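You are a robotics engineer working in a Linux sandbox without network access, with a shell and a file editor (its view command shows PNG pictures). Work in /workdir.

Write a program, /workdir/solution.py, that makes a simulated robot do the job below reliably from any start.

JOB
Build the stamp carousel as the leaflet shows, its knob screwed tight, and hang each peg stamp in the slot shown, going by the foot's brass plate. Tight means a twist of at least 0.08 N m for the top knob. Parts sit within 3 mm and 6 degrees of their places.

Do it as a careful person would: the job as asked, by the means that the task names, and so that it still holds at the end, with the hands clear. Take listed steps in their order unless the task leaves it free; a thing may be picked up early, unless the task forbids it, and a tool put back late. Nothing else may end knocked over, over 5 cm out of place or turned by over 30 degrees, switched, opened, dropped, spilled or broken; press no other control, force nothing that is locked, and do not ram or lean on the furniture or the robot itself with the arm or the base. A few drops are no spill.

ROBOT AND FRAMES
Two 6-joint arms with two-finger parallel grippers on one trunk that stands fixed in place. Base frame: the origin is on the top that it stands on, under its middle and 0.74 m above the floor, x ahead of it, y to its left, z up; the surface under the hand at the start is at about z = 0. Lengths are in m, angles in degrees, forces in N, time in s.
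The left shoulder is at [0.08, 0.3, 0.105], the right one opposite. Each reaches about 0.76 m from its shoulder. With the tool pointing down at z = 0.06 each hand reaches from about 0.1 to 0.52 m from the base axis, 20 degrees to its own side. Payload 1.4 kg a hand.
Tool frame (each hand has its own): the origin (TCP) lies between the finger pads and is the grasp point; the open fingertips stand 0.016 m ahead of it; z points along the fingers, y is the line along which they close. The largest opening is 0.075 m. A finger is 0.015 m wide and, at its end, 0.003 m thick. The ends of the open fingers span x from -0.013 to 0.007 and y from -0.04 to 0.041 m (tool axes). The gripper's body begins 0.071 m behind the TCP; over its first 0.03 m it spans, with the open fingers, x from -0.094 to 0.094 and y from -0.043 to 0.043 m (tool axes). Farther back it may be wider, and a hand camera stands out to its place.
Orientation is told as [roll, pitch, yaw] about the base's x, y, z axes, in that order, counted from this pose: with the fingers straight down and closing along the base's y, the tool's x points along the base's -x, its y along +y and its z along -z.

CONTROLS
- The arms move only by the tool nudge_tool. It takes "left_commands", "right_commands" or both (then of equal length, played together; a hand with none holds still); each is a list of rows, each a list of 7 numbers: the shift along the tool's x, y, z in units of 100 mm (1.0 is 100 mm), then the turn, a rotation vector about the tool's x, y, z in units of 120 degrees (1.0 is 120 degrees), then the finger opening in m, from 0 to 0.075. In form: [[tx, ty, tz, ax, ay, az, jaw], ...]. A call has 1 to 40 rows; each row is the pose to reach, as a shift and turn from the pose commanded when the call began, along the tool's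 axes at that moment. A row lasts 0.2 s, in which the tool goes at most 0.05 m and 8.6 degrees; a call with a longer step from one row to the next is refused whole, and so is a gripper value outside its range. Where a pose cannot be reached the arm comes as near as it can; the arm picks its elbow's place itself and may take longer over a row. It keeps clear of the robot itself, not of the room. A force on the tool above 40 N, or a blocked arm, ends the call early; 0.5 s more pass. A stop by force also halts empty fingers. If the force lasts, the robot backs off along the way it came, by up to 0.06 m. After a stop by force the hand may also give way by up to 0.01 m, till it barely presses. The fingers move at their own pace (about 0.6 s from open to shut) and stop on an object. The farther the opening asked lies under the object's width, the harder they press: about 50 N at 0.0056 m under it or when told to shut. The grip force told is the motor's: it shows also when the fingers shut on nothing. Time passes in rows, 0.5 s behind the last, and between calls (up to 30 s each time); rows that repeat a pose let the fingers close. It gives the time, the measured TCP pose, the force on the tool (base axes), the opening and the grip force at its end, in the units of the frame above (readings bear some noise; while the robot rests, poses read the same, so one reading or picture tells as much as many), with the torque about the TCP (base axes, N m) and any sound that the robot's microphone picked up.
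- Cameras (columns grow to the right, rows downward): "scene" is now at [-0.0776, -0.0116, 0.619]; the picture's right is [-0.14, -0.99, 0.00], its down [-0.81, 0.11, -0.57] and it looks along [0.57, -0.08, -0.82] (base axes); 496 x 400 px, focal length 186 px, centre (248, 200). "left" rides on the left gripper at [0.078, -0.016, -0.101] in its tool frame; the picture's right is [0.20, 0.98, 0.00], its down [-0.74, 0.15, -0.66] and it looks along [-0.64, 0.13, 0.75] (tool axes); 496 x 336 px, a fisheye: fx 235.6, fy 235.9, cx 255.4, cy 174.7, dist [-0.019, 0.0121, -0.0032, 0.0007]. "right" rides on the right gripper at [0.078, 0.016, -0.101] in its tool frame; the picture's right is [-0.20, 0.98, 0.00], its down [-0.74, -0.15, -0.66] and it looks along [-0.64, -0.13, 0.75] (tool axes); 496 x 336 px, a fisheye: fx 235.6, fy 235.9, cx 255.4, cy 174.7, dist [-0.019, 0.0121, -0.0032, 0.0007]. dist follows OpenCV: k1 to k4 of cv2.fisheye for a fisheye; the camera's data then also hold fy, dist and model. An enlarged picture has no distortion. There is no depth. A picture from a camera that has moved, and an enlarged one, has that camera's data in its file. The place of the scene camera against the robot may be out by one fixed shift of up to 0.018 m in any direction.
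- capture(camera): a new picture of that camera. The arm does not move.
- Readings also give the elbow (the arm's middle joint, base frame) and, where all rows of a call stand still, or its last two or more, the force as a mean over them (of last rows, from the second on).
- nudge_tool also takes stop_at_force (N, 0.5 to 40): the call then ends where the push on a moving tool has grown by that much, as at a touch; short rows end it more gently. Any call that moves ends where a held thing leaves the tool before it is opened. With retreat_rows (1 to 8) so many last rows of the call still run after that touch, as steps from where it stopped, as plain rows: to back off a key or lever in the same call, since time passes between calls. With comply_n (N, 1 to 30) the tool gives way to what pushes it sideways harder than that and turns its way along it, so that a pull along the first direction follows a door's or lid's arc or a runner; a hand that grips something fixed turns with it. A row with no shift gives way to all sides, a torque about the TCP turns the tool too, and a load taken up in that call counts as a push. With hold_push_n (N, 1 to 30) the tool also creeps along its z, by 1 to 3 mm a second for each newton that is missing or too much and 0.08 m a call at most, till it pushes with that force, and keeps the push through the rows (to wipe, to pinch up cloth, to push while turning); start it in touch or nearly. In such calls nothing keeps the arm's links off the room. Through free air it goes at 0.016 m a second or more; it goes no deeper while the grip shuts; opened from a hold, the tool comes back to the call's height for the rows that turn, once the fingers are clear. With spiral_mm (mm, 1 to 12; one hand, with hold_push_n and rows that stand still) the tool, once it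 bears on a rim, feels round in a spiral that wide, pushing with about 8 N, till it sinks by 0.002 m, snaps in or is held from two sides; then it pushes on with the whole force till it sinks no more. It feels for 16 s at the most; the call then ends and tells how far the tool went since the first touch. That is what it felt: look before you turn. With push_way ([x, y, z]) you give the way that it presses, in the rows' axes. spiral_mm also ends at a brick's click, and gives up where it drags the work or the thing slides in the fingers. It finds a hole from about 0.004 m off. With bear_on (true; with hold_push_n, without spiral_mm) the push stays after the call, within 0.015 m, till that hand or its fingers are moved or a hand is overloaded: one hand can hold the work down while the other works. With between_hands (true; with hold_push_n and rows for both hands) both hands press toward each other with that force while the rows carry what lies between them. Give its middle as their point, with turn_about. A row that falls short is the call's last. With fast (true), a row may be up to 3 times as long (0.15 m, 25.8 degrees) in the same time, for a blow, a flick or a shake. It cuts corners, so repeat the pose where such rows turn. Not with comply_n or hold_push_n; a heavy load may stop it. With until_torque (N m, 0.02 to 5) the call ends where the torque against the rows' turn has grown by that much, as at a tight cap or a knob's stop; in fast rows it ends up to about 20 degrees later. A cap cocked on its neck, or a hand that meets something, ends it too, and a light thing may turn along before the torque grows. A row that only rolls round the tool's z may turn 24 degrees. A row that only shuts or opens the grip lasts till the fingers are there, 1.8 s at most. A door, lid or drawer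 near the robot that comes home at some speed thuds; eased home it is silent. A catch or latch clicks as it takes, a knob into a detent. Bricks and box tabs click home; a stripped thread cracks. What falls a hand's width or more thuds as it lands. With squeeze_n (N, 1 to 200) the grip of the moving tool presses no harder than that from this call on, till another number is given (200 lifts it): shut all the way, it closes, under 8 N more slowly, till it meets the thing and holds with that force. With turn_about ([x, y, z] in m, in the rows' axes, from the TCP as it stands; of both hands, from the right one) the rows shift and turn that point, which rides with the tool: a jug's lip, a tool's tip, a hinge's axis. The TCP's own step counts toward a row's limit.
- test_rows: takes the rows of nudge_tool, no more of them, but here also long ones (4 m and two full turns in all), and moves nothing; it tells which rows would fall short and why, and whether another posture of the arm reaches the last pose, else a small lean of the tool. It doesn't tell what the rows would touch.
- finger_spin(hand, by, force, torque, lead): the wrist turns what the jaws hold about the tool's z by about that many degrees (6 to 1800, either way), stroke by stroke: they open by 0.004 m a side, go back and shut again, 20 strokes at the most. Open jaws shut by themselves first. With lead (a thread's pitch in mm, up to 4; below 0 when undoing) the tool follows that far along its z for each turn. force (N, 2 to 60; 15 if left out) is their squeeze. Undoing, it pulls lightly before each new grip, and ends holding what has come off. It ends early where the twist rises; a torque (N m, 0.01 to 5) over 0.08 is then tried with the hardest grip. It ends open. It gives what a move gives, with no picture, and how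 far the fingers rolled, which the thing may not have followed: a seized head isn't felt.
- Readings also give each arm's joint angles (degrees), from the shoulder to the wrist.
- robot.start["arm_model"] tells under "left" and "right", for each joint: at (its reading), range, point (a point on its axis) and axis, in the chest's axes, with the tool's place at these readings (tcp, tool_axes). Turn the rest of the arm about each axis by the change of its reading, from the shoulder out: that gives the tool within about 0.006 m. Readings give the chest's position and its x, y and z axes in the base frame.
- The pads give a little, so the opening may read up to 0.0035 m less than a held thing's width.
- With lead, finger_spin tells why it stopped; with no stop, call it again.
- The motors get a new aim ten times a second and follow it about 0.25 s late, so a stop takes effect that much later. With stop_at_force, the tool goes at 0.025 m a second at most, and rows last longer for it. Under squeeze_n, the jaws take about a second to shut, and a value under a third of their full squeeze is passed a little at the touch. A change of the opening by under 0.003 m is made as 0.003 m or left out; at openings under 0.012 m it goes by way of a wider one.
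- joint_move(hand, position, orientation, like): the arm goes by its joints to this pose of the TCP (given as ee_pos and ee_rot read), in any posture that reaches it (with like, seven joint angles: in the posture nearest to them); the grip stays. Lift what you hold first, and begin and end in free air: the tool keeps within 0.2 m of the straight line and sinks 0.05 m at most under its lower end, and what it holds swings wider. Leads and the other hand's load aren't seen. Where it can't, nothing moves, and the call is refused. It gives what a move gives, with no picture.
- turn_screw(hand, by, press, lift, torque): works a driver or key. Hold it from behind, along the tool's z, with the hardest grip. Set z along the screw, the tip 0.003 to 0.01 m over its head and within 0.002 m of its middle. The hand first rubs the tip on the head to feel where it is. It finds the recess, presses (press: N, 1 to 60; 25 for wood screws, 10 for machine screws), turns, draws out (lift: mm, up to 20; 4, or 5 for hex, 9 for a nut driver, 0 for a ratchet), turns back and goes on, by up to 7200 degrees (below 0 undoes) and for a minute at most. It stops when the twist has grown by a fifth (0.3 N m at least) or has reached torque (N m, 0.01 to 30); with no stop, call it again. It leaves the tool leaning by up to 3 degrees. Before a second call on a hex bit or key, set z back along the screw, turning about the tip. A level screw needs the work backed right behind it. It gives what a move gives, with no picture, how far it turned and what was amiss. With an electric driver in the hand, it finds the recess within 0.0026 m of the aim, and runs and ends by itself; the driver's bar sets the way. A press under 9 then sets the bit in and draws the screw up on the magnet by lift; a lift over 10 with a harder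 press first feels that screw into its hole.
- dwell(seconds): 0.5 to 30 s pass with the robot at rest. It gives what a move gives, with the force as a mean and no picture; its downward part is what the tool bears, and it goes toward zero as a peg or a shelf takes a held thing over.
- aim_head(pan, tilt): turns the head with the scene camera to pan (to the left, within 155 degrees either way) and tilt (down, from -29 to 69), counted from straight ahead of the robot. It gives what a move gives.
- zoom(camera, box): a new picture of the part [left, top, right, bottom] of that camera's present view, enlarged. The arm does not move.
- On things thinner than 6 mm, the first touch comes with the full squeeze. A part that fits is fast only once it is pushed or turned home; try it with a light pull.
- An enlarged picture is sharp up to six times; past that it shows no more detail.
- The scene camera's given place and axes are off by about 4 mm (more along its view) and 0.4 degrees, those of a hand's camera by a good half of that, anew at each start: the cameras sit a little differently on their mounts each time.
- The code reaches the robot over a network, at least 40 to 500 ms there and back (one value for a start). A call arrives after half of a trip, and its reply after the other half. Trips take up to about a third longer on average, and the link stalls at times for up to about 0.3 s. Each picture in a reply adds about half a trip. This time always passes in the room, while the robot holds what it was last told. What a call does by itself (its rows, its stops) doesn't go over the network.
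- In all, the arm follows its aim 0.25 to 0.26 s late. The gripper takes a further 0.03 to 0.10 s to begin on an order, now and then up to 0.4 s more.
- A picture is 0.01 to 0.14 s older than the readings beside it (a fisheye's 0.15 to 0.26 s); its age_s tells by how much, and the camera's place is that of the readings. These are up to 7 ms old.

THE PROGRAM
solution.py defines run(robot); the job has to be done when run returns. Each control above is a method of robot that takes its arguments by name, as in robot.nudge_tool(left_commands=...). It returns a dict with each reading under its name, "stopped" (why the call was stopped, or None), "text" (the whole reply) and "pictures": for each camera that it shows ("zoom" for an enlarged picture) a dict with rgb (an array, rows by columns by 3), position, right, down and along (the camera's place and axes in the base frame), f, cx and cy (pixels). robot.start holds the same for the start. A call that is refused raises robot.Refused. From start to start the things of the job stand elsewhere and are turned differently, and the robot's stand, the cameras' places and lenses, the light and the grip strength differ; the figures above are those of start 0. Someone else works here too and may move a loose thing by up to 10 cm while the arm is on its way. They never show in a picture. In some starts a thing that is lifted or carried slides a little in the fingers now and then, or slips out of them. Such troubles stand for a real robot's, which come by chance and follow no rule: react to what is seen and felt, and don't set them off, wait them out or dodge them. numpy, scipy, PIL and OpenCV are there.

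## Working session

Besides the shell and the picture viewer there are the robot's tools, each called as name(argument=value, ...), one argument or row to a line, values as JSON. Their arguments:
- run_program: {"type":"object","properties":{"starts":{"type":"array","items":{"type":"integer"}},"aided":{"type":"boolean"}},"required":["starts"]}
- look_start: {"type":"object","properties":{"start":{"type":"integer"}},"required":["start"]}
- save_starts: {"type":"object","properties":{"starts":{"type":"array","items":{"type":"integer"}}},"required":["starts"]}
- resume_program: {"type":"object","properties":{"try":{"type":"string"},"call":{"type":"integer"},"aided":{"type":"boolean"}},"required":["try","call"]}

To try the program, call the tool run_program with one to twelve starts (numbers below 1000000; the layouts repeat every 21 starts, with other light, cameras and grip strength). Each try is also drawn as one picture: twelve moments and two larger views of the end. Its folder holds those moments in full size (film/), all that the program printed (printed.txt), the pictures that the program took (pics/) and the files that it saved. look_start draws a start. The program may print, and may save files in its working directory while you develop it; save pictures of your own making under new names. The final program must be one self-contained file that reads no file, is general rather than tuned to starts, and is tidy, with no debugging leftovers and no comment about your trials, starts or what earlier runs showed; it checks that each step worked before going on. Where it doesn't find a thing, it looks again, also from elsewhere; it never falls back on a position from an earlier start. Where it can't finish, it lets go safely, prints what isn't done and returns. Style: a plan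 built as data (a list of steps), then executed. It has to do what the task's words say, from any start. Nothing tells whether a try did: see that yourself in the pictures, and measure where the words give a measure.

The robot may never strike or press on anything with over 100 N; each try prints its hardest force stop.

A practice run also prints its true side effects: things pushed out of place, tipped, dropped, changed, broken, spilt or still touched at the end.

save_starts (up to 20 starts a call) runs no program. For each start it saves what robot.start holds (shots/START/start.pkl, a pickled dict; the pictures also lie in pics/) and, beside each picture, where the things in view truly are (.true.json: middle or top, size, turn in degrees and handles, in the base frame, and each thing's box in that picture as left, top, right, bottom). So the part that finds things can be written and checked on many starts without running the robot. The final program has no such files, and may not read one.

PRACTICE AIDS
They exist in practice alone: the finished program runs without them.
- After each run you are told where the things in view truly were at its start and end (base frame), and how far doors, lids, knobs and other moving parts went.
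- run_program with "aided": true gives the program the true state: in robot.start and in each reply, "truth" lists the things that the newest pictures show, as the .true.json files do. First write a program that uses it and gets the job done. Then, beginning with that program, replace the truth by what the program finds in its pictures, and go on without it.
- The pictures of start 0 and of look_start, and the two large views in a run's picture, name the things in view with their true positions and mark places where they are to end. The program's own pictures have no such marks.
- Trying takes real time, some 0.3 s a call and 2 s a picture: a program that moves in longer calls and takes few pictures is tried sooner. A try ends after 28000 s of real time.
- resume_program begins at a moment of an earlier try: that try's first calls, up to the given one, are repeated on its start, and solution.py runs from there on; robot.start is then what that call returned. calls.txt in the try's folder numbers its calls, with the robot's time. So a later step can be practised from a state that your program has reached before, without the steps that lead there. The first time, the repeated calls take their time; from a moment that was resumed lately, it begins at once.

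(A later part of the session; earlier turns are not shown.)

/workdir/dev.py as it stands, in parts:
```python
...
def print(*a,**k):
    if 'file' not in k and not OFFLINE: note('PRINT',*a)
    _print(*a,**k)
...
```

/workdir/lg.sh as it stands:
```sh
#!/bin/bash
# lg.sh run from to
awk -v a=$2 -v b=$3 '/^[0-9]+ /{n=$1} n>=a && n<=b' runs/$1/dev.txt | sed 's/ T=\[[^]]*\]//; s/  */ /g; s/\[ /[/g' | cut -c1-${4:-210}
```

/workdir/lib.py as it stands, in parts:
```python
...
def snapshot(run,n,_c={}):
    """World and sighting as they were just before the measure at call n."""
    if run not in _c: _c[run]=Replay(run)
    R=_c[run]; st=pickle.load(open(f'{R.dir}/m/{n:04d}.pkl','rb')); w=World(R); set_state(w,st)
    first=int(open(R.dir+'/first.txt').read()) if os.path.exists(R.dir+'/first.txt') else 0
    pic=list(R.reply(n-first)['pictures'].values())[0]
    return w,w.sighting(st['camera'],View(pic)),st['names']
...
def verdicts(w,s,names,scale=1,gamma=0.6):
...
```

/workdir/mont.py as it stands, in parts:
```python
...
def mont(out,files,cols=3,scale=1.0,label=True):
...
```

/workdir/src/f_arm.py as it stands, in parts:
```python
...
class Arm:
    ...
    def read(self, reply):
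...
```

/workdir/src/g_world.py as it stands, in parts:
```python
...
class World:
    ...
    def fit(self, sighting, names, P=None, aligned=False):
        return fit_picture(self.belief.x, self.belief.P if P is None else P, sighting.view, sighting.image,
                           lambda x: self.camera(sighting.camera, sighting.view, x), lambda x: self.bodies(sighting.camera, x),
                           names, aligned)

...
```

run_program(
  starts=[1,2],
)

```text
start 1: the program ran to its end; ended at 860 s after 580 calls; force stops 0; side effects: none; picture: runs/020_start1/film.png
truly, at the start (base frame, m): carousel foot middle [0.331, 0.022, 0.073], turned -82.0 degrees; brass collar middle [0.482, 0.215, 0.004], turned -162.0 degrees; spindle sleeve middle [0.403, 0.204, 0.018], turned -167.0 degrees; large slotted wheel middle [0.418, -0.216, 0.009], turned -98.0 degrees; spindle sleeve middle [0.491, 0.016, 0.018], turned 146.0 degrees; small slotted wheel middle [0.14, -0.038, 0.009], turned -107.0 degrees; brass collar middle [0.418, 0.247, 0.004], turned -168.0 degrees; large red peg stamp middle [0.221, 0.101, 0.027], turned -159.0 degrees; large orange peg stamp middle [0.328, 0.24, 0.027], turned -179.0 degrees; large yellow peg stamp middle [0.214, 0.264, 0.027], turned 170.0 degrees; large green peg stamp middle [0.343, 0.141, 0.027], turned -176.0 degrees; large teal peg stamp middle [0.167, 0.071, 0.027], turned 167.0 degrees; large blue peg stamp middle [0.336, 0.189, 0.027], turned 169.0 degrees; large purple peg stamp middle [0.216, 0.208, 0.027], turned 150.0 degrees; large pink peg stamp middle [0.284, 0.158, 0.027], turned 171.0 degrees; small white peg stamp middle [0.281, -0.207, 0.024], turned 171.0 degrees
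truly, at the end (base frame, m): carousel foot middle [0.331, 0.022, 0.073], turned -82.0 degrees; brass collar middle [0.331, 0.023, 0.132], turned 166.0 degrees; spindle sleeve middle [0.331, 0.022, 0.092], turned 161.0 degrees; large slotted wheel middle [0.33, 0.022, 0.065], turned -82.0 degrees; spindle sleeve middle [0.331, 0.022, 0.038], turned 124.0 degrees; small slotted wheel middle [0.33, 0.022, 0.119], turned -82.0 degrees; brass collar middle [0.331, 0.023, 0.016], turned 70.0 degrees; large red peg stamp middle [0.274, -0.011, 0.053], turned 160.0 degrees; large orange peg stamp middle [0.315, -0.041, 0.053], turned 107.0 degrees; large yellow peg stamp middle [0.363, -0.034, 0.053], turned 102.0 degrees; large green peg stamp middle [0.394, 0.006, 0.053], turned -140.0 degrees; large blue peg stamp middle [0.346, 0.086, 0.053], turned 84.0 degrees; large purple peg stamp middle [0.298, 0.079, 0.053], turned 100.0 degrees; large pink peg stamp middle [0.267, 0.039, 0.053], turned -173.0 degrees; small white peg stamp middle [0.293, 0.017, 0.109], turned 159.0 degrees; small black peg stamp middle [0.336, -0.015, 0.109], turned -111.0 degrees
making room: knob has slipped out of the fingers
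the knob: knob is not under the hand
the knob: the knob has missed the stud
the knob: the knob has missed the stud
the knob: the knob has missed the stud
the knob: the knob has missed the stud
the knob: the knob has missed the stud
the knob: the knob has missed the stud
the knob: the knob has missed the stud
Not done: the knob

start 2: the program ran to its end; ended at 787 s after 531 calls; force stops 0; side effects: none; picture: runs/020_start2/film.png
truly, at the start (base frame, m): carousel foot middle [0.349, 0.012, 0.073], turned -84.0 degrees; brass collar middle [0.488, 0.283, 0.004], turned 179.0 degrees; spindle sleeve middle [0.485, 0.1, 0.018], turned 168.0 degrees; large slotted wheel middle [0.405, -0.22, 0.009], turned -91.0 degrees; spindle sleeve middle [0.441, 0.042, 0.018], turned -170.0 degrees; small slotted wheel middle [0.144, -0.004, 0.009], turned -114.0 degrees; brass collar middle [0.407, 0.212, 0.004], turned 171.0 degrees; large red peg stamp middle [0.223, 0.12, 0.027], turned -170.0 degrees; large orange peg stamp middle [0.378, 0.269, 0.027], turned 166.0 degrees; large yellow peg stamp middle [0.261, 0.288, 0.027], turned 149.0 degrees; large green peg stamp middle [0.329, 0.134, 0.027], turned -163.0 degrees; large teal peg stamp middle [0.278, 0.166, 0.027], turned -177.0 degrees; large blue peg stamp middle [0.319, 0.225, 0.027], turned 157.0 degrees; large purple peg stamp middle [0.159, 0.129, 0.027], turned -149.0 degrees; large pink peg stamp middle [0.319, 0.304, 0.027], turned 176.0 degrees; small white peg stamp middle [0.271, -0.231, 0.024], turned 159.0 degrees
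truly, at the end (base frame, m): carousel foot middle [0.349, 0.012, 0.073], turned -84.0 degrees; brass collar middle [0.488, 0.283, 0.004], turned 179.0 degrees; spindle sleeve middle [0.485, 0.1, 0.018], turned 168.0 degrees; large slotted wheel middle [0.349, 0.012, 0.065], turned 6.0 degrees; small slotted wheel middle [0.144, -0.004, 0.009], turned -114.0 degrees; large red peg stamp middle [0.292, -0.02, 0.052], turned 149.0 degrees; large orange peg stamp middle [0.331, -0.051, 0.052], turned 67.0 degrees; large yellow peg stamp middle [0.38, -0.046, 0.052], turned 86.0 degrees; large green peg stamp middle [0.412, -0.007, 0.053], turned -139.0 degrees; large teal peg stamp middle [0.407, 0.043, 0.053], turned -149.0 degrees; large blue peg stamp middle [0.367, 0.074, 0.053], turned 71.0 degrees; large purple peg stamp middle [0.341, -0.279, 0.012], turned -89.0 degrees; large pink peg stamp middle [0.287, 0.031, 0.053], turned 160.0 degrees; small white peg stamp middle [0.271, -0.231, 0.024], turned 159.0 degrees; small black peg stamp middle [0.24, -0.305, 0.024], turned -148.0 degrees; small grey peg stamp middle [0.156, -0.236, 0.024], turned -171.0 degrees
the large wheel: lwheel is not under the hand
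the large purple stamp: purple has slipped out of the fingers
the large purple stamp: purple is not under the hand
the large purple stamp: purple is not under the hand
the large purple stamp: purple is not under the hand
the large purple stamp: purple is not under the hand
the large purple stamp: purple was hard to reach
the large purple stamp: purple was hard to reach
the large purple stamp: purple was hard to reach
the large purple stamp: purple was hard to reach
the large purple stamp: purple was hard to reach
the large purple stamp: purple was hard to reach
the large purple stamp: purple was hard to reach
the large purple stamp: purple was hard to reach
the large purple stamp: purple was hard to reach
the large purple stamp: purple was hard to reach
the large purple stamp: purple was hard to reach
Not done: the large purple stamp, the upper sleeve, the small wheel, the small white stamp, the small black stamp, the small grey stamp, the small brown stamp, the upper collar, the knob
```

```bash
cd /workdir && grep -h 'DONE\|FAILED\|END\|PRINT\|=====\|^find\|CHECK' runs/020_start1/dev.txt | cut -c1-200 | grep -v CHECK; echo; grep -h 'DONE\|FAILED\|END\|PRINT\|=====\|^find\|CHECK' runs/020_start2/dev.txt | cut -c1-200 | tail -n +8 | head -70
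```

```text
find scene foot:0.90 lwheel:1.00 swheel:0.97 red:0.98 orange:1.00 yellow:1.00 green:1.00 teal:0.97 blue:0.98 purple:1.00 pink:1.00 brown:0.99 black:0.98 white:0.95 grey:0.98 collar1:1.00 collar2:1.00 
END finding the parts calls 38 real 50 cpu 17
===== knob left tilt 14 spin 80 cost 6.4/1.8 at [442.   23.1   0. ] out [0. 0. 0.]
PRINT making room: knob has slipped out of the fingers
find scene knob:0.93@[474.4  82.6   0. ][0. 0. 1.]
END making room calls 21 real 27 cpu 10
===== collar2 left tilt 28 spin 70 cost 7.0/0.6 at [418.3 254.7   0. ] out [0. 0. 0.]
DONE the lower collar off [-0.3 -0.3 -0.2] [ 0.1 -0.2  0. ] wheel  calls 25 real 30 cpu 1
===== sleeve2 left tilt 34 spin 330 cost 4.6/0.0 at [492.2  23.8   0. ] out [0. 0. 0.]
DONE the lower sleeve off [-0.5  0.1  0.2] [-0.4 -0.2  0. ] wheel  calls 24 real 28 cpu 1
===== lwheel right tilt 34 spin 300 cost 1.3/0.0 at [ 420.3 -209.     0. ] out [0. 0. 0.]
DONE the large wheel off [-0.5 -0.1 -0.5] [0.  0.2 0.5] wheel [0.  0.2 0.5] calls 28 real 36 cpu 2
===== green left tilt 30 spin 320 cost 8.8/0.0 at [343.5 147.8   0. ] out [0. 0. 0.]
DONE the large green stamp off [-0.9 -0.2 -0.1] [0.1 0.1 0. ] wheel [-0.1 -0.2  0.2] calls 22 real 33 cpu 2
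===== red right tilt 22 spin 70 cost 7.7/0.0 at [220.8 106.9   0. ] out [0. 0. 0.]
DONE the large red stamp off [-0.5 -0.1 -0.1] [-0.1 -0.2  0. ] wheel [-0.2 -0.2  0.9] calls 21 real 28 cpu 2
===== pink left tilt 22 spin 330 cost 7.8/0.0 at [283.8 164.9   0. ] out [0. 0. 0.]
DONE the large pink stamp off [-0.2 -0.3  0.1] [ 0.1 -0.2  0. ] wheel [-0.2  0.  -0. ] calls 22 real 29 cpu 2
===== blue left tilt 22 spin 340 cost 8.0/0.0 at [335.3 196.2   0. ] out [0. 0. 0.]
DONE the large blue stamp off [-0.1  0.7  0.1] [-0.  0. -0.] wheel [ 0.2  0.1 -0.3] calls 20 real 28 cpu 2
===== teal left tilt 22 spin 290 cost 8.7/0.0 at [167.4  76.3   0. ] out [0. 0. 0.]
DONE the large teal stamp off [-0.9  0.3 -0.2] [ 0.6  1.7 -0. ] wheel [ 0.2 -0.1 -0.7] calls 20 real 30 cpu 2
===== orange left tilt 22 spin 350 cost 8.1/0.0 at [327.8 246.6   0. ] out [0. 0. 0.]
DONE the large orange stamp off [-0.8  0.4 -0. ] [-0.8  0.7  0. ] wheel [-0.1  0.3  0.6] calls 21 real 32 cpu 2
===== purple left tilt 22 spin 350 cost 7.7/0.0 at [215.6 214.4   0. ] out [0. 0. 0.]
DONE the large purple stamp off [-0.  -0.3  0.1] [-0.   0.5  0. ] wheel [-0.2 -0.  -0.7] calls 20 real 29 cpu 2
===== yellow left tilt 30 spin 20 cost 8.7/0.2 at [212.8 270.3   0. ] out [0. 0. 0.]
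DONE the large yellow stamp off [-0.6 -0.8 -0.1] [-0.3 -0.1 -0. ] wheel [0.  0.2 0. ] calls 20 real 31 cpu 2
END the inspection calls 2 real 3 cpu 0
===== sleeve1 left tilt 28 spin 340 cost 0.7/0.0 at [402.5 211.    0. ] out [0. 0. 0.]
DONE the upper sleeve off [-0.1 -0.4  0.3] [-0.1 -0.   0. ] wheel [0.1 0.1 0.1] calls 25 real 30 cpu 2
===== swheel right tilt 28 spin 340 cost 0.8/0.0 at [141.3 -32.9   0. ] out [0. 0. 0.]
DONE the small wheel off [-0.1  0.5  0.8] [-0.   0.1 -0.1] wheel [-0.   0.1 -0.1] calls 29 real 35 cpu 3
===== white right tilt 22 spin 20 cost 7.6/0.0 at [ 283.4 -201.     0. ] out [0. 0. 0.]
DONE the small white stamp off [-0.3  0.3  0.1] [-0.  0.  0.] wheel [ 0.   0.2 -0.2] calls 20 real 29 cpu 2
===== black right tilt 22 spin 0 cost 7.7/0.0 at [ 247.1 -259.7    0. ] out [0. 0. 0.]
DONE the small black stamp off [-0.7 -0.9 -0.1] [-0.2  0.3  0. ] wheel [-0.4  0.1  0.3] calls 21 real 31 cpu 3
===== brown left tilt 36 spin 290 cost 8.7/0.0 at [ 147.9 -227.3    0. ] out [0. 0. 0.]
DONE the small brown stamp off [-0.1  0.1 -0. ] [ 0.3 -2.2  0. ] wheel [0.2 0.  2.6] calls 24 real 44 cpu 5
===== grey right tilt 30 spin 350 cost 11.9/0.0 at [ 285.3 -321.4    0. ] out [0. 0. 0.]
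DONE the small grey stamp off [-1.  -0.2 -0.1] [-0.3  0.2  0. ] wheel [0.1 0.3 1.1] calls 21 real 28 cpu 2
END the inspection calls 2 real 2 cpu 0
===== collar1 left tilt 28 spin 0 cost 3.3/0.0 at [482.4 223.2   0. ] out [0. 0. 0.]
DONE the upper collar off [-0.5 -0.3  0.1] [0.2 0.5 0. ] wheel [0.1 0.1 0.7] calls 21 real 24 cpu 2
===== knob left tilt 30 spin 330 cost 0.4/0.0 at [475.3  82.4   0. ] out [0. 0. 0.]
PRINT the knob: knob is not under the hand
find scene knob:0.95@[474.3  82.6   0. ][0. 0. 1.]
===== knob left tilt 26 spin 280 cost 0.6/0.3 at [474.3  82.6   0. ] out [0. 0. 0.]
PRINT the knob: the knob has missed the stud
PRINT the knob: the knob has missed the stud
PRINT the knob: the knob has missed the stud
PRINT the knob: the knob has missed the stud
PRINT the knob: the knob has missed the stud
PRINT the knob: the knob has missed the stud
PRINT the knob: the knob has missed the stud
FAILED the knob calls 79 real 115 cpu 10
END clearing the hands calls 10 real 17 cpu 1
PRINT Not done: the knob

DONE the lower collar off [-0.2  0.   0.3] [-0.1 -0.5  0. ] wheel  calls 24 real 27 cpu 1
CHECKPOINT 80 the lower collar
===== sleeve1 left tilt 28 spin 330 cost 3.9/0.0 at [440.9  41.5   0. ] out [0. 0. 0.]
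DONE the lower sleeve off [-0.1 -0.2  0.2] [-0.3 -0.3  0. ] wheel  calls 22 real 24 cpu 1
CHECKPOINT 103 the lower sleeve
===== lwheel right tilt 34 spin 300 cost 1.2/0.0 at [ 405.2 -221.6    0. ] out [0. 0. 0.]
PRINT the large wheel: lwheel is not under the hand
find scene lwheel:1.00@[ 460.8 -288.8    0. ][0. 0. 1.]
===== lwheel right tilt 34 spin 240 cost 1.3/0.1 at [ 460.8 -288.8    0. ] out [0. 0. 0.]
DONE the large wheel off [-0.2  0.1  0.2] [-0.   0.1  0.2] wheel [-0.   0.1  0.2] calls 44 real 46 cpu 5
CHECKPOINT 148 the large wheel
===== green left tilt 30 spin 330 cost 9.9/0.0 at [328.5 132.9   0. ] out [0. 0. 0.]
DONE the large green stamp off [-0.8 -0.1 -0.1] [ 0.4 -1.5 -0. ] wheel [-0.4 -1.1  0.1] calls 21 real 32 cpu 2
CHECKPOINT 170 the large green stamp
===== red right tilt 22 spin 70 cost 7.7/0.0 at [222.1 118.9   0. ] out [0. 0. 0.]
DONE the large red stamp off [-0.4  0.2 -0.1] [ 0.1 -0.1 -0. ] wheel [-0.2 -0.1  0.3] calls 20 real 27 cpu 2
CHECKPOINT 191 the large red stamp
===== teal left tilt 22 spin 330 cost 8.8/0.0 at [277.4 165.4   0. ] out [0. 0. 0.]
DONE the large teal stamp off [-0.9  0.5 -0.1] [0.6 0.9 0. ] wheel [ 0.1 -0.1 -1.9] calls 21 real 28 cpu 2
CHECKPOINT 213 the large teal stamp
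===== blue left tilt 22 spin 350 cost 8.1/0.0 at [318.4 224.3   0. ] out [0. 0. 0.]
DONE the large blue stamp off [-0.1  0.8  0.1] [-0.1  0.2 -0. ] wheel [ 0.2 -0.4 -0.5] calls 18 real 23 cpu 2
CHECKPOINT 232 the large blue stamp
===== purple left tilt 22 spin 310 cost 7.7/0.0 at [158.4 127.3   0. ] out [0. 0. 0.]
PRINT the large purple stamp: purple has slipped out of the fingers
find scene purple:0.85@[143.7 138.7  15.5][-0.4  0.9 -0.1]
===== purple right tilt 127 spin 0 cost 0.1/0.1 at [143.7 138.7  15.5] out [0. 0. 0.]
PRINT the large purple stamp: purple is not under the hand
find scene purple:0.84@[143.7 138.7  15.5][-0.4  0.9 -0.1]
===== purple right tilt 127 spin 0 cost 5.1/5.1 at [143.7 138.7  15.5] out [0. 0. 0.]
PRINT the large purple stamp: purple is not under the hand
find scene purple:0.85@[143.7 138.6  15.5][-0.4  0.9 -0.1]
===== purple right tilt 117 spin 0 cost 9.6/9.6 at [143.7 138.6  15.5] out [0. 0. 0.]
PRINT the large purple stamp: purple is not under the hand
find scene purple:0.85@[143.7 138.6  15.5][-0.4  0.9 -0.1]
===== purple right tilt 127 spin 0 cost 14.4/14.4 at [143.7 138.6  15.5] out [0. 0. 0.]
PRINT the large purple stamp: purple is not under the hand
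find scene purple:0.85@[143.7 138.5  15.5][-0.4  0.9 -0.1]
===== purple right tilt 117 spin 0 cost 18.9/18.9 at [143.7 138.5  15.5] out [0. 0. 0.]
PRINT the large purple stamp: purple was hard to reach
===== purple right tilt 89 spin 0 cost 3.5/1.8 at [ 315.7 -275.2   15.5] out [0. 0. 0.]
PRINT the large purple stamp: purple was hard to reach
===== purple right tilt 127 spin 0 cost 9.4/4.7 at [ 314.1 -282.5   15.5] out [0. 0. 0.]
PRINT the large purple stamp: purple was hard to reach
FAILED the large purple stamp calls 111 real 120 cpu 18
CHECKPOINT 344 the large purple stamp
===== orange left tilt 30 spin 0 cost 9.0/0.0 at [377.4 267.3   0. ] out [0. 0. 0.]
DONE the large orange stamp off [-0.9 -0.2 -0.1] [-0.7  2.   0. ] wheel [-0.  -0.4  1.5] calls 20 real 28 cpu 2
CHECKPOINT 365 the large orange stamp
===== yellow left tilt 30 spin 10 cost 9.0/0.0 at [260.4 286.4   0. ] out [0. 0. 0.]
DONE the large yellow stamp off [-0.8 -0.4 -0.1] [-0.7  2.  -0. ] wheel [-0.6 -0.6  1.6] calls 19 real 26 cpu 2
CHECKPOINT 385 the large yellow stamp
===== pink left tilt 22 spin 0 cost 7.8/0.0 at [317.8 302.3   0. ] out [0. 0. 0.]
DONE the large pink stamp off [-0.  -0.4  0.1] [ 0.1 -0.  -0. ] wheel [-0.1 -0.3  0. ] calls 19 real 26 cpu 2
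CHECKPOINT 405 the large pink stamp
END the inspection calls 2 real 2 cpu 0
CHECKPOINT 408 the inspection
===== purple right tilt 105 spin 0 cost 0.0/0.0 at [ 314.6 -281.    15.5] out [0. 0. 0.]
PRINT the large purple stamp: purple was hard to reach
===== purple right tilt 127 spin 0 cost 4.6/2.3 at [ 313.6 -281.6   15.5] out [0. 0. 0.]
PRINT the large purple stamp: purple was hard to reach
===== purple right tilt 89 spin 0 cost 8.2/4.1 at [ 314.3 -282.3   15.5] out [0. 0. 0.]
PRINT the large purple stamp: purple was hard to reach
===== purple right tilt 127 spin 0 cost 15.5/7.8 at [ 313.9 -282.8   15.5] out [0. 0. 0.]
PRINT the large purple stamp: purple was hard to reach
===== purple right tilt 89 spin 0 cost 19.1/9.6 at [ 314.3 -282.    15.5] out [0. 0. 0.]
PRINT the large purple stamp: purple was hard to reach
===== purple right tilt 127 spin 0 cost 26.5/13.2 at [ 314.4 -282.1   15.5] out [0. 0. 0.]
PRINT the large purple stamp: purple was hard to reach
===== purple right tilt 89 spin 0 cost 30.2/15.1 at [ 314.1 -281.9   15.5] out [0. 0. 0.]
```

View /workdir/runs/020_start1/film.png

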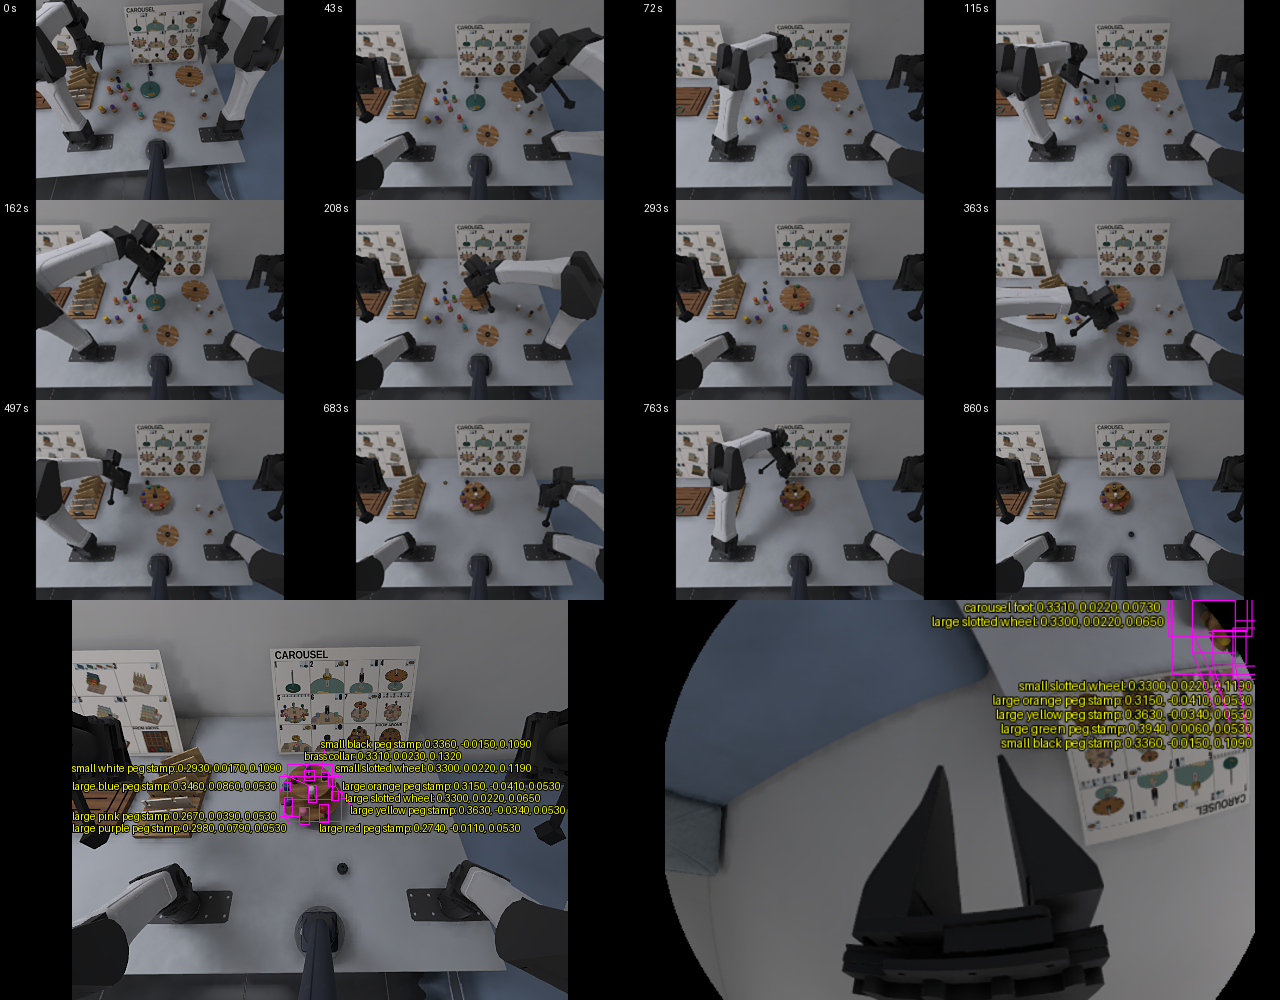

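```bash
cd /workdir && ./lg.sh 020_start1 39 60 230; echo; grep -n 'CHECKPOINT' runs/020_start1/dev.txt | tail -3; ./lg.sh 020_start1 488 520 230; ls runs/020_start1/m | tail -60 | grep jpg | tr '\n' ' '
```

```text
40 move left 20 t=71.9 at=[445.7 26.9 76.7] miss=[-2.7 2. 0.4 0. -0.1 0.4] w=40.9 F=[1.7, -0.3, 0.9] 
41 see left full n=235 low= dtool=[1.3 -1. 0.1 0.2 -0.1 0.1]
42 move left 7 t=74.2 at=[443.6 28.5 42.7] miss=[-0.8 0.4 -0.5 0.2 0.2 -0.1] w=40.9 F=[0.0, -0.5, 0.4] 
43 see left zoom n=35 low=sleeve2:0.45/7,knob:0.50/63 dtool=[0.4 0.8 0.6 -0. -0. 0. ]
44 move left 5 t=76.2 at=[442.9 28.8 28.2] miss=[0. -0.1 -2.1 0.2 0.2 -0.2] w=40.9 F=[0.5, 0.0, 0.6] 
45 move left 3 t=77.4 at=[442.8 28.1 27.5] miss=[0.2 0.7 -1.3 0.3 0.2 -0.1] w=40.9 F=[0.9, -0.1, 0.1] 
46 move left 3 t=78.6 at=[441.7 28.7 26.5] miss=[1.4 0.2 -0.3 0.1 -0. -0.1] w=40.9 F=[0.4, -0.7, 0.0] 
47 move left 3 t=79.8 at=[442.7 29.1 26.2] miss=[0.3 -0.2 -0. -0.2 0. -0.1] w=40.9 F=[-0.8, 0.4, 0.8] 
48 move left 3 t=81.8 at=[442.5 29.3 26.1] miss=[0.4 -0.3 0.1 -0.1 -0.3 -0.1] w=24.4 F=[-0.7, 0.2, 0.6] 
49 move left 6 t=83.6 at=[443.1 29.1 61.7] miss=[-0.8 -0. 4.4 -0.1 -0.2 0. ] w=24.4 F=[0.4, -0.7, 0.0] 
51 move left 22 t=85.3 at=[422.8 67.1 81.9] miss=[-52. 218.5 5.5 3. 4.9 -108.1] w=0.0 F=[2.2, -1.3, 0.7] stopped in row 6 (left hand): the held thing left the tool; the commanded pose is now the measured one 
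PRINT making room: knob has slipped out of the fingers
52 move left 3 t=88.3 at=[422.6 66.9 81.8] miss=[0.3 0.3 0.4 -0. -0.1 0.1] w=10.1 F=[-0.2, -0.4, 0.0] 
53 move left 7 t=90.3 at=[423. 66.8 122.9] miss=[-0.2 0.3 -1. 0.1 0.2 0.1] w=10.1 F=[-1.9, 1.3, -0.5] 
54 move left 16 t=94.3 at=[220.6 359.5 247. ] miss=[-0.6 0.5 3. -0.1 -0.2 -0.1] w=10.1 F=[-0.6, -0.9, -1.3] 
60 see scene zoom n=1062 low=
find scene knob:0.93@[474.4 82.6 0. ][0. 0. 1.]
END making room calls 21 real 27 cpu 10
CHECKPOINT 61 making room
===== collar2 left tilt 28 spin 70 cost 7.0/0.6 at [418.3 254.7 0. ] out [0. 0. 0.]

524:CHECKPOINT 489 the upper collar
611:CHECKPOINT 569 the knob
623:CHECKPOINT 580 clearing the hands
488 see left zoom n=378 low= dtool=[0.1 -0.1 -0.1 0. 0. 0. ]
DONE the upper collar off [-0.5 -0.3 0.1] [0.2 0.5 0. ] wheel [0.1 0.1 0.7] calls 21 real 24 cpu 2
CHECKPOINT 489 the upper collar
===== knob left tilt 30 spin 330 cost 0.4/0.0 at [475.3 82.4 0. ] out [0. 0. 0.]
490 move left 13 t=746.6 at=[468.3 87. 76.5] miss=[1.4 -1.5 0.7 -0.2 -0.2 -0.3] w=41.4 F=[0.0, -0.2, -0.5] 
491 see left full n=112 low= dtool=[0.3 0.5 0.9 0. -0.1 -0.1]
492 move left 7 t=748.9 at=[471.6 85.7 42.4] miss=[-1.9 -0.3 -0.3 -0. 0.1 -0.2] w=41.4 F=[0.5, 0.1, 0.5] 
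493 see left zoom n=29 low=knob:0.46/64 dtool=[0. 0. 0. 0. 0. 0.]
PRINT the knob: knob is not under the hand
494 move left 7 t=751.2 at=[470.6 85.3 76.5] miss=[-0.8 0.2 0.1 0. 0. -0.1] w=41.4 F=[0.4, 0.7, -0.6] 
495 move left 20 t=755.9 at=[220.5 358.5 249.7] miss=[-0.6 1.3 -0.1 0.1 0.3 0.3] w=41.4 F=[0.3, -0.5, 0.3] 
501 see scene zoom n=341 low=
find scene knob:0.95@[474.3 82.6 0. ][0. 0. 1.]
===== knob left tilt 26 spin 280 cost 0.6/0.3 at [474.3 82.6 0. ] out [0. 0. 0.]
502 move left 20 t=762.7 at=[473.4 89.8 79.5] miss=[0. -2.1 -2.2 -0.1 -0.1 -0.1] w=41.4 F=[-0.8, 0.9, -0.4] 
503 see left full n=217 low= dtool=[-0.1 -1.2 1.3 -0.2 0.1 -0.1]
504 move left 7 t=765.1 at=[472.3 89.6 43.3] miss=[1.8 -1.6 -1.3 0. -0.1 0. ] w=41.4 F=[1.3, -0.5, 1.0] 
505 see left zoom n=45 low=knob:0.64/70 dtool=[-0.2 -0.1 -0.2 0.1 0. -0. ]
506 move left 5 t=767.0 at=[474.2 88.7 25.5] miss=[0.3 -0.2 0.8 -0.1 -0.1 0.1] w=41.4 F=[-1.2, 0.1, -0.5] 
507 move left 3 t=768.8 at=[474.3 88. 25.7] miss=[0.1 0.6 0.3 0. 0.1 0.1] w=24.9 F=[-0.5, 0.7, -0.1] 
508 move left 6 t=770.6 at=[473.9 87.2 64.7] miss=[0.8 1.7 0.8 0. -0.1 0.1] w=24.9 F=[-1.2, 0.4, -0.4] 
509 move left 21 t=775.5 at=[326.7 30.2 186.5] miss=[-0.4 -0.9 0.9 -0.1 -0.2 0.1] w=24.9 F=[0.6, -1.2, -0.3] 
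510 see left full n=157 low= dtool=[-0.5 -0.7 -0.2 0. 0.1 -0.1] held knob 0.83/10 off=[0.1 -0.2 -0.1 0.2 0.3 -0.1] onfoot=[0.2 -0.4 160.5] lean=[-0.6 0. ]
511 see left zoom n=351 low= dtool=[0.2 -0.1 -0.3 0. -0. 0. ] held knob 0.75/34 off=[-0.2 -0.2 -0.2 -0.2 -1.3 0. ] onfoot=[-0.2 -0.3 160.5] lean=[1.1 0.2]
512 move left 3 t=777.5 at=[326.7 29.2 176. ] miss=[0.1 0.2 0.6 0.1 0.1 0.1] w=24.9 F=[0.7, -1.4, 0.3] 
513 see left zoom n=310 low= dtool=[0.2 -0.1 0.1 0. -0. 0. ] held knob 0.71/35 off=[-0.3 -0.2 0.1 -0.3 -2.3 0. ] onfoot=[-0.5 0.4 150.3] lean=[1.1 -0.3]
514 move left 9 t=780.3 at=[328.3 28.7 170.2] miss=[-1.4 0.7 -5.9 0.3 1.2 -0.1] w=24.9 F=[-0.9, 0.4, 9.2] 
515 see left zoom n=279 low=knob:0.61/33 dtool=[0.1 0. 1.1 -0. -0.1 -0. ] held knob 0.61/33 off=[-0.7 -0.2 0.7 -0.1 -3.5 -0.1] onfoot=[-2.6 1.1 145.2] lean=[2.3 -0.9]
PRINT the knob: the knob has missed the stud
516 move left 5 t=782.3 at=[327.2 28.8 187.4] miss=[-0.5 0.6 -0.1 -0. 0. 0. ] w=24.9 F=[-0.4, 0.2, 0.0] 
517 move left 3 t=783.5 at=[327.7 28.1 188.1] miss=[-0.9 1.1 0.1 0.3 0.2 -0. ] w=24.9 F=[0.0, 0.4, -0.4] 
518 see left full n=154 low= dtool=[-0.8 -0.3 -0.4 -0. 0.1 -0. ] held knob 0.90/10 off=[-0.6 -0.2 0.7 -0.1 -3.5 -0.2] onfoot=[0.2 1.5 161.3] lean=[0. -0.5]
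519 see left zoom n=365 low= dtool=[0.2 -0.1 -0.3 0. -0. 0. ] held knob 0.69/33 off=[-1. -0.2 1.1 0.1 -2.9 -0. ] onfoot=[-0.4 1.7 160.8] lean=[-0.5 -0.4]
520 move left 3 t=785.5 at=[324.8 30.5 176.3] miss=[1.5 -1.2 1.3 -0.2 -0.5 0.1] w=24.9 F=[0.6, -1.0, 1.2] 
0511.jpg 0513.jpg 0515.jpg 0518.jpg 0519.jpg 0521.jpg 0525.jpg 0528.jpg 0529.jpg 0531.jpg 0533.jpg 0536.jpg 0537.jpg 0539.jpg 0541.jpg 0544.jpg 0545.jpg 0547.jpg 0550.jpg 0553.jpg 0554.jpg 0556.jpg 0559.jpg 0562.jpg 0563.jpg 0565.jpg 0568.jpg 0572.jpg 0573.jpg 0578.jpg 
```

```bash
cd /workdir && ./lg.sh 020_start2 232 262 230;  ls runs/020_start2/m | grep jpg | awk '$1>"0232" && $1<"0345"' | tr '\n' ' '
```

```text
233 move left 10 t=345.5 at=[155.3 129.3 92.8] miss=[-0.1 0.2 -0. 0.3 -0.2 0.1] w=35.0 F=[0.5, 0.1, 0.9] 
234 see left full n=234 low= dtool=[0.2 1.1 -1.2 0.2 -0.2 -0.1]
235 move left 6 t=347.6 at=[154.7 129.6 69.5] miss=[1. 0.7 -0.3 0.1 -0.1 -0. ] w=35.0 F=[-0.6, 0.3, -0.2] 
236 see left zoom n=146 low= dtool=[0.6 0.6 -0.6 -0. -0.2 0. ]
237 move left 4 t=349.1 at=[155.2 130. 53.9] miss=[0.4 0.2 -0.8 0.4 -0. -0.1] w=35.0 F=[-0.4, -0.5, -0.3] 
238 move left 3 t=351.1 at=[155.1 130. 53.5] miss=[0.2 0.1 0.1 0.1 0. 0. ] w=18.5 F=[-0.6, -0.3, 0.0] 
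239 move left 6 t=352.9 at=[155.6 128.8 93.2] miss=[-0.2 1.2 0.6 -0. 0. 0.1] w=18.5 F=[0.4, 0.8, -0.8] 
241 move left 9 t=354.8 at=[248.7 103.4 123.4] miss=[49.6 -1. -2.6 -0.7 -0.5 -3.6] w=0.0 F=[-0.5, 1.4, -1.5] stopped in row 6 (left hand): the held thing left the tool; the commanded pose is now the measured one 
PRINT the large purple stamp: purple has slipped out of the fingers
242 move left 3 t=357.7 at=[248.7 103.4 123.4] miss=[0. 0. -0.1 0.1 0. 0. ] w=9.9 F=[-0.7, 0.1, -0.6] 
243 move left 8 t=359.8 at=[249.4 103. 163.4] miss=[-0.8 0.4 0. 0. 0.1 0.1] w=9.9 F=[-0.2, 0.5, -0.2] 
244 move left 13 t=363.0 at=[220.1 360.9 250.1] miss=[-0.1 -1. 0. -0. -0.3 -0.4] w=9.9 F=[0.5, -0.1, -0.7] 
250 see scene zoom n=770 low=
find scene purple:0.85@[143.7 138.7 15.5][-0.4 0.9 -0.1]
===== purple right tilt 127 spin 0 cost 0.1/0.1 at [143.7 138.7 15.5] out [0. 0. 0.]
251 move right 27 t=371.8 at=[131.2 169.6 76.9] miss=[-3.7 1.6 1. 0.3 0. 0.4] w=35.0 F=[0.1, -0.9, 1.4] 
252 see right full n=98 low= dtool=[1.6 -1.3 -3.9 -0.7 0.1 -0.3]
253 move right 7 t=374.1 at=[129.2 170.3 37.4] miss=[-2.2 1.3 0.8 0. 0.1 0.3] w=35.0 F=[-0.2, 0.2, 0.0] 
254 see right zoom n=23 low=purple:0.20/117! dtool=[0. 0. 0. 0. 0. 0.]
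PRINT the large purple stamp: purple is not under the hand
255 move right 8 t=376.8 at=[128.4 172.3 76. ] miss=[-1.4 -0.9 2.6 -0.2 0.2 0.1] w=35.0 F=[-0.8, -0.4, 0.2] 
256 move right 27 t=382.7 at=[217.1 -358.9 252.2] miss=[2.4 -0.6 -0.8 0.2 0.1 -0.1] w=35.0 F=[0.0, -0.6, 0.4] 
262 see scene zoom n=763 low=
find scene purple:0.84@[143.7 138.7 15.5][-0.4 0.9 -0.1]
===== purple right tilt 127 spin 0 cost 5.1/5.1 at [143.7 138.7 15.5] out [0. 0. 0.]
0234.jpg 0236.jpg 0250.jpg 0252.jpg 0254.jpg 0262.jpg 0264.jpg 0266.jpg 0274.jpg 0276.jpg 0278.jpg 0286.jpg 0288.jpg 0290.jpg 0298.jpg 0300.jpg 0302.jpg 0307.jpg 0308.jpg 0313.jpg 0315.jpg 0317.jpg 0322.jpg 0323.jpg 0328.jpg 0330.jpg 0332.jpg 0337.jpg 0338.jpg 0343.jpg 
```

```bash
cd /workdir && cat mont.py; python3 mont.py o.png 4 0.7 runs/020_start1/m/{0043,0493,0505,0515}.jpg runs/020_start2/m/{0252,0254,0302,0317}.jpg
```

```text
import sys,cv2,numpy as np
def mont(out,files,cols=3,scale=1.0,label=True):
    ims=[]
    for f in files:
        im=cv2.imread(f) if isinstance(f,str) else f
        if scale!=1: im=cv2.resize(im,None,fx=scale,fy=scale,interpolation=cv2.INTER_CUBIC if scale>1 else cv2.INTER_AREA)
        im=im.copy()
        if label and isinstance(f,str): cv2.putText(im,f.split('/')[-1][:-4],(3,14),0,0.45,(0,255,255),1)
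        ims.append(im)
    H=max(i.shape[0] for i in ims); W=max(i.shape[1] for i in ims)
    rows=(len(ims)+cols-1)//cols
    o=np.zeros((H*rows,W*cols,3),np.uint8)
    for k,i in enumerate(ims):
        o[k//cols*H:k//cols*H+i.shape[0],k%cols*W:k%cols*W+i.shape[1]]=i
    cv2.imwrite(out,o)
def plot(series,xl,yl,size=(420,260),title='',line=False,yt=None):
    W,H=size; im=np.full((H,W,3),255,np.uint8)
    P=lambda x,y:(int((x-xl[0])/(xl[1]-xl[0])*(W-1)),int((1-(np.clip(y,*yl)-yl[0])/(yl[1]-yl[0]))*(H-1)))
    for y in (np.linspace(yl[0],yl[1],9) if yt is None else yt): cv2.line(im,P(xl[0],y),P(xl[1],y),(220,220,220)); cv2.putText(im,'%.2g'%y,P(xl[0],y),0,0.3,(0,0,0))
    cv2.line(im,P(0,yl[0]),P(0,yl[1]),(200,200,200))
    for (xs,ys),c in zip(series,[(255,0,0),(0,0,255),(0,150,0),(0,0,0)]):
        pts=[P(x,y) for x,y in zip(xs,ys)]
        for p in pts: cv2.circle(im,p,2,c,-1)
        if line and pts: cv2.polylines(im,[np.array(pts)],False,c)
    cv2.putText(im,title,(40,14),0,0.45,(0,0,0)); cv2.rectangle(im,(0,0),(W-1,H-1),(0,0,0)); return im
if __name__=='__main__':
    mont(sys.argv[1],sys.argv[4:],int(sys.argv[2]),float(sys.argv[3]))
```

View /workdir/o.png

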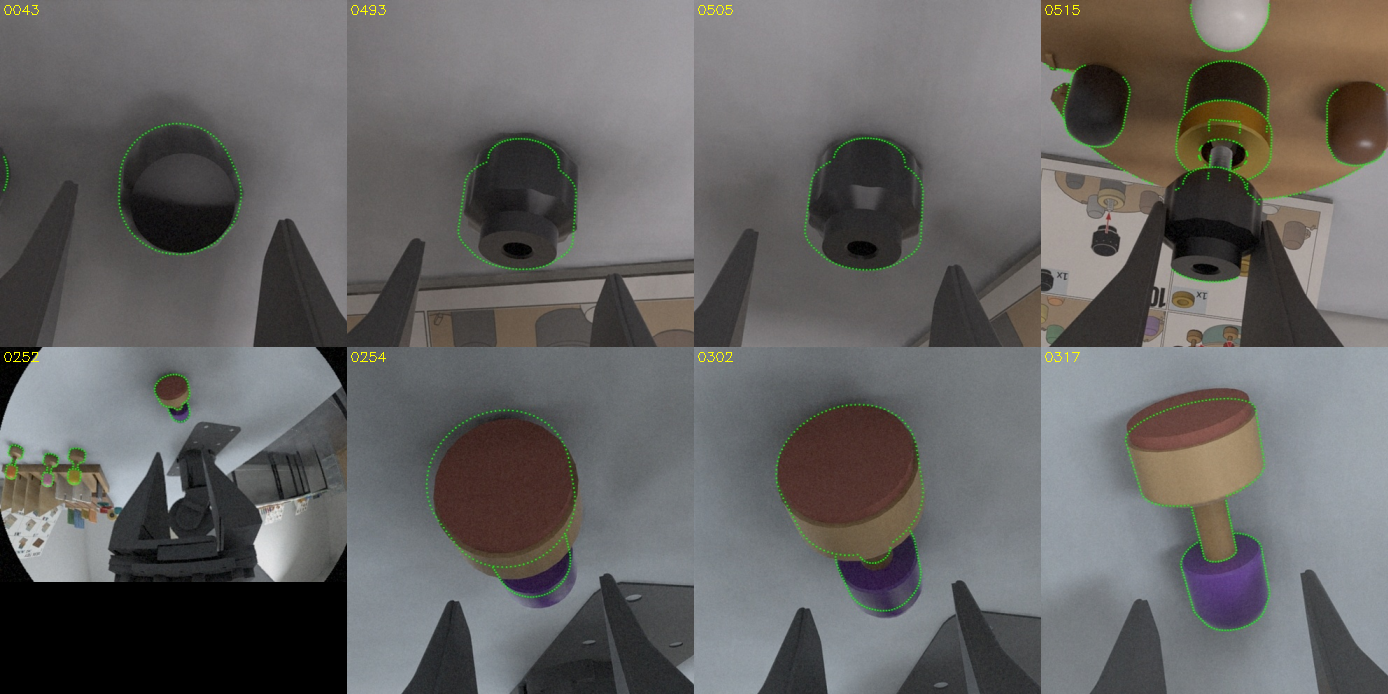

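```bash
cd /workdir; cat > t32.py <<'EOF'
exec(open('lib.py').read())
ims=[]
for run,n,name in (('020_start1',43,'knob'),('020_start1',493,'knob'),('020_start2',317,'purple')):
    w,s,_=snapshot(run,n); x,P,t=w.fit(s,[name]); w.belief.x=x; print(n,t[name].__dict__)
    ims.append(verdicts(w,s,[name],scale=1.2,gamma=0.5))
mont('o.png',ims,3)
EOF
python3 t32.py; cat t27.py t30.py | head -80
```

```text
43 {'found': np.float64(32.87622930796858), 'against': np.float64(0.0), 'count': np.float64(64.02213075762303), 'share': np.float64(0.5135135135135135), 'likeness': np.float64(0.4864864864864863)}
493 {'found': np.float64(29.33911863683475), 'against': np.float64(4.901441465496989), 'count': np.float64(64.03157647158105), 'share': np.float64(0.45819766205281937), 'likeness': np.float64(0.3444626512440423)}
317 {'found': np.float64(147.9250085162761), 'against': np.float64(31.234486150553877), 'count': np.float64(180.22794923257632), 'share': np.float64(0.8207661971750304), 'likeness': np.float64(0.8122469373963861)}
# residuals of loose parts in close-ups, by kind / piece / height
exec(open('lib.py').read())
from collections import defaultdict
res=defaultdict(list)
for run in sys.argv[1:]:
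    for n in snaps(run):
        st=pickle.load(open(f'runs/{run}/m/{n:04d}.pkl','rb'))
        if st['camera']=='scene' or any(v[0] in('left','right') for v in st['parts'].values()): continue
        w,s,names=snapshot(run,n)
        if s.view.dist is not None: continue
        w.measure(s); x=w.belief.x; cam,cs=w.camera(s.camera,s.view,x); B=w.bodies(s.camera,x); seen=outlines(s.view,cam,{k:b[:2] for k,b in B.items()})
        for o in seen:
            if o.name not in w.parts or o.free.sum()<8 or o.distance>0.2 or w.tallies.get(o.name,Tally()).share<0.5: continue
            p=w.parts[o.name]; t=Trace(s.view,o.name,[o],cam,cs,*B[o.name][1:]); t.search(s.image,6)
            L=o.pose.inverse()(o.X[o.free]); eye=o.pose.inverse().p; sc=s.view.f[0]/o.distance*1e-3
            for l,off,m in zip(L,t.offset[:,0],t.merit[:,0]):
                if m>0.15: res[p.kind,p.shape.index(o.piece),'loose' if p.loose else 'mount',int(round(l[2]*1e3/3))*3].append(off/sc)
keys=sorted({k[:3] for k in res})
for k in keys:
    print(k,' '.join('%d:%+.2f(%.2f)'%(kk[3],np.median(v),np.subtract(*np.percentile(v,[84,16]))/2) for kk,v in sorted(res.items()) if kk[:3]==k and len(v)>25))
# support function of the stamp heads by elevation of the normal
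exec(open('lib.py').read())
from collections import defaultdict
res=defaultdict(list)
for run in sys.argv[1:]:
    for n in snaps(run):
        st=pickle.load(open(f'runs/{run}/m/{n:04d}.pkl','rb'))
        if st['camera']=='scene': continue
        w,s,names=snapshot(run,n)
        if s.view.dist is not None: continue
        for p in w.parts.values():
            if p.held: w.put(p,p.parent,p.rest,(0.9,0.4,0.9,0.8,1.5,0.8),HOLD[p.kind][1]*MM+0.005)
        w.measure(s); x=w.belief.x; cam,cs=w.camera(s.camera,s.view,x); B=w.bodies(s.camera,x); seen=outlines(s.view,cam,{k:b[:2] for k,b in B.items()})
        for o in seen:
            if o.name not in w.parts or o.piece.crown>1 or o.free.sum()<5 or o.distance>0.2 or w.tallies.get(o.name,Tally()).share<0.6 or w.tallies[o.name].count<45: continue
            p=w.parts[o.name]; t=Trace(s.view,o.name,[o],cam,cs,*B[o.name][1:]); t.search(s.image,9)
            X=o.X[o.free]; L=o.pose.inverse()(X); N=np.c_[t.normal,-np.sum(t.normal*X[:,:2],1)/X[:,2]]; N=(N/np.linalg.norm(N,axis=1,keepdims=True))@o.pose.R
            for l,nn,off,m,xx in zip(L,N,t.offset[:,0],t.merit[:,0],X):
                if m>0.1: res[p.kind,int(round(np.arcsin(nn[2])/DEG/8))*8].append((off*norm(xx)/s.view.f[0]*1e3,l@nn*1e3,np.arcsin(nn[2])))
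pickle.dump(dict(res),open('sup.pkl','wb'))
for k,v in sorted(res.items()):
    v=np.array(v)
    if len(v)>20: print(k,len(v),np.percentile(v[:,0],[16,50,84]))
```

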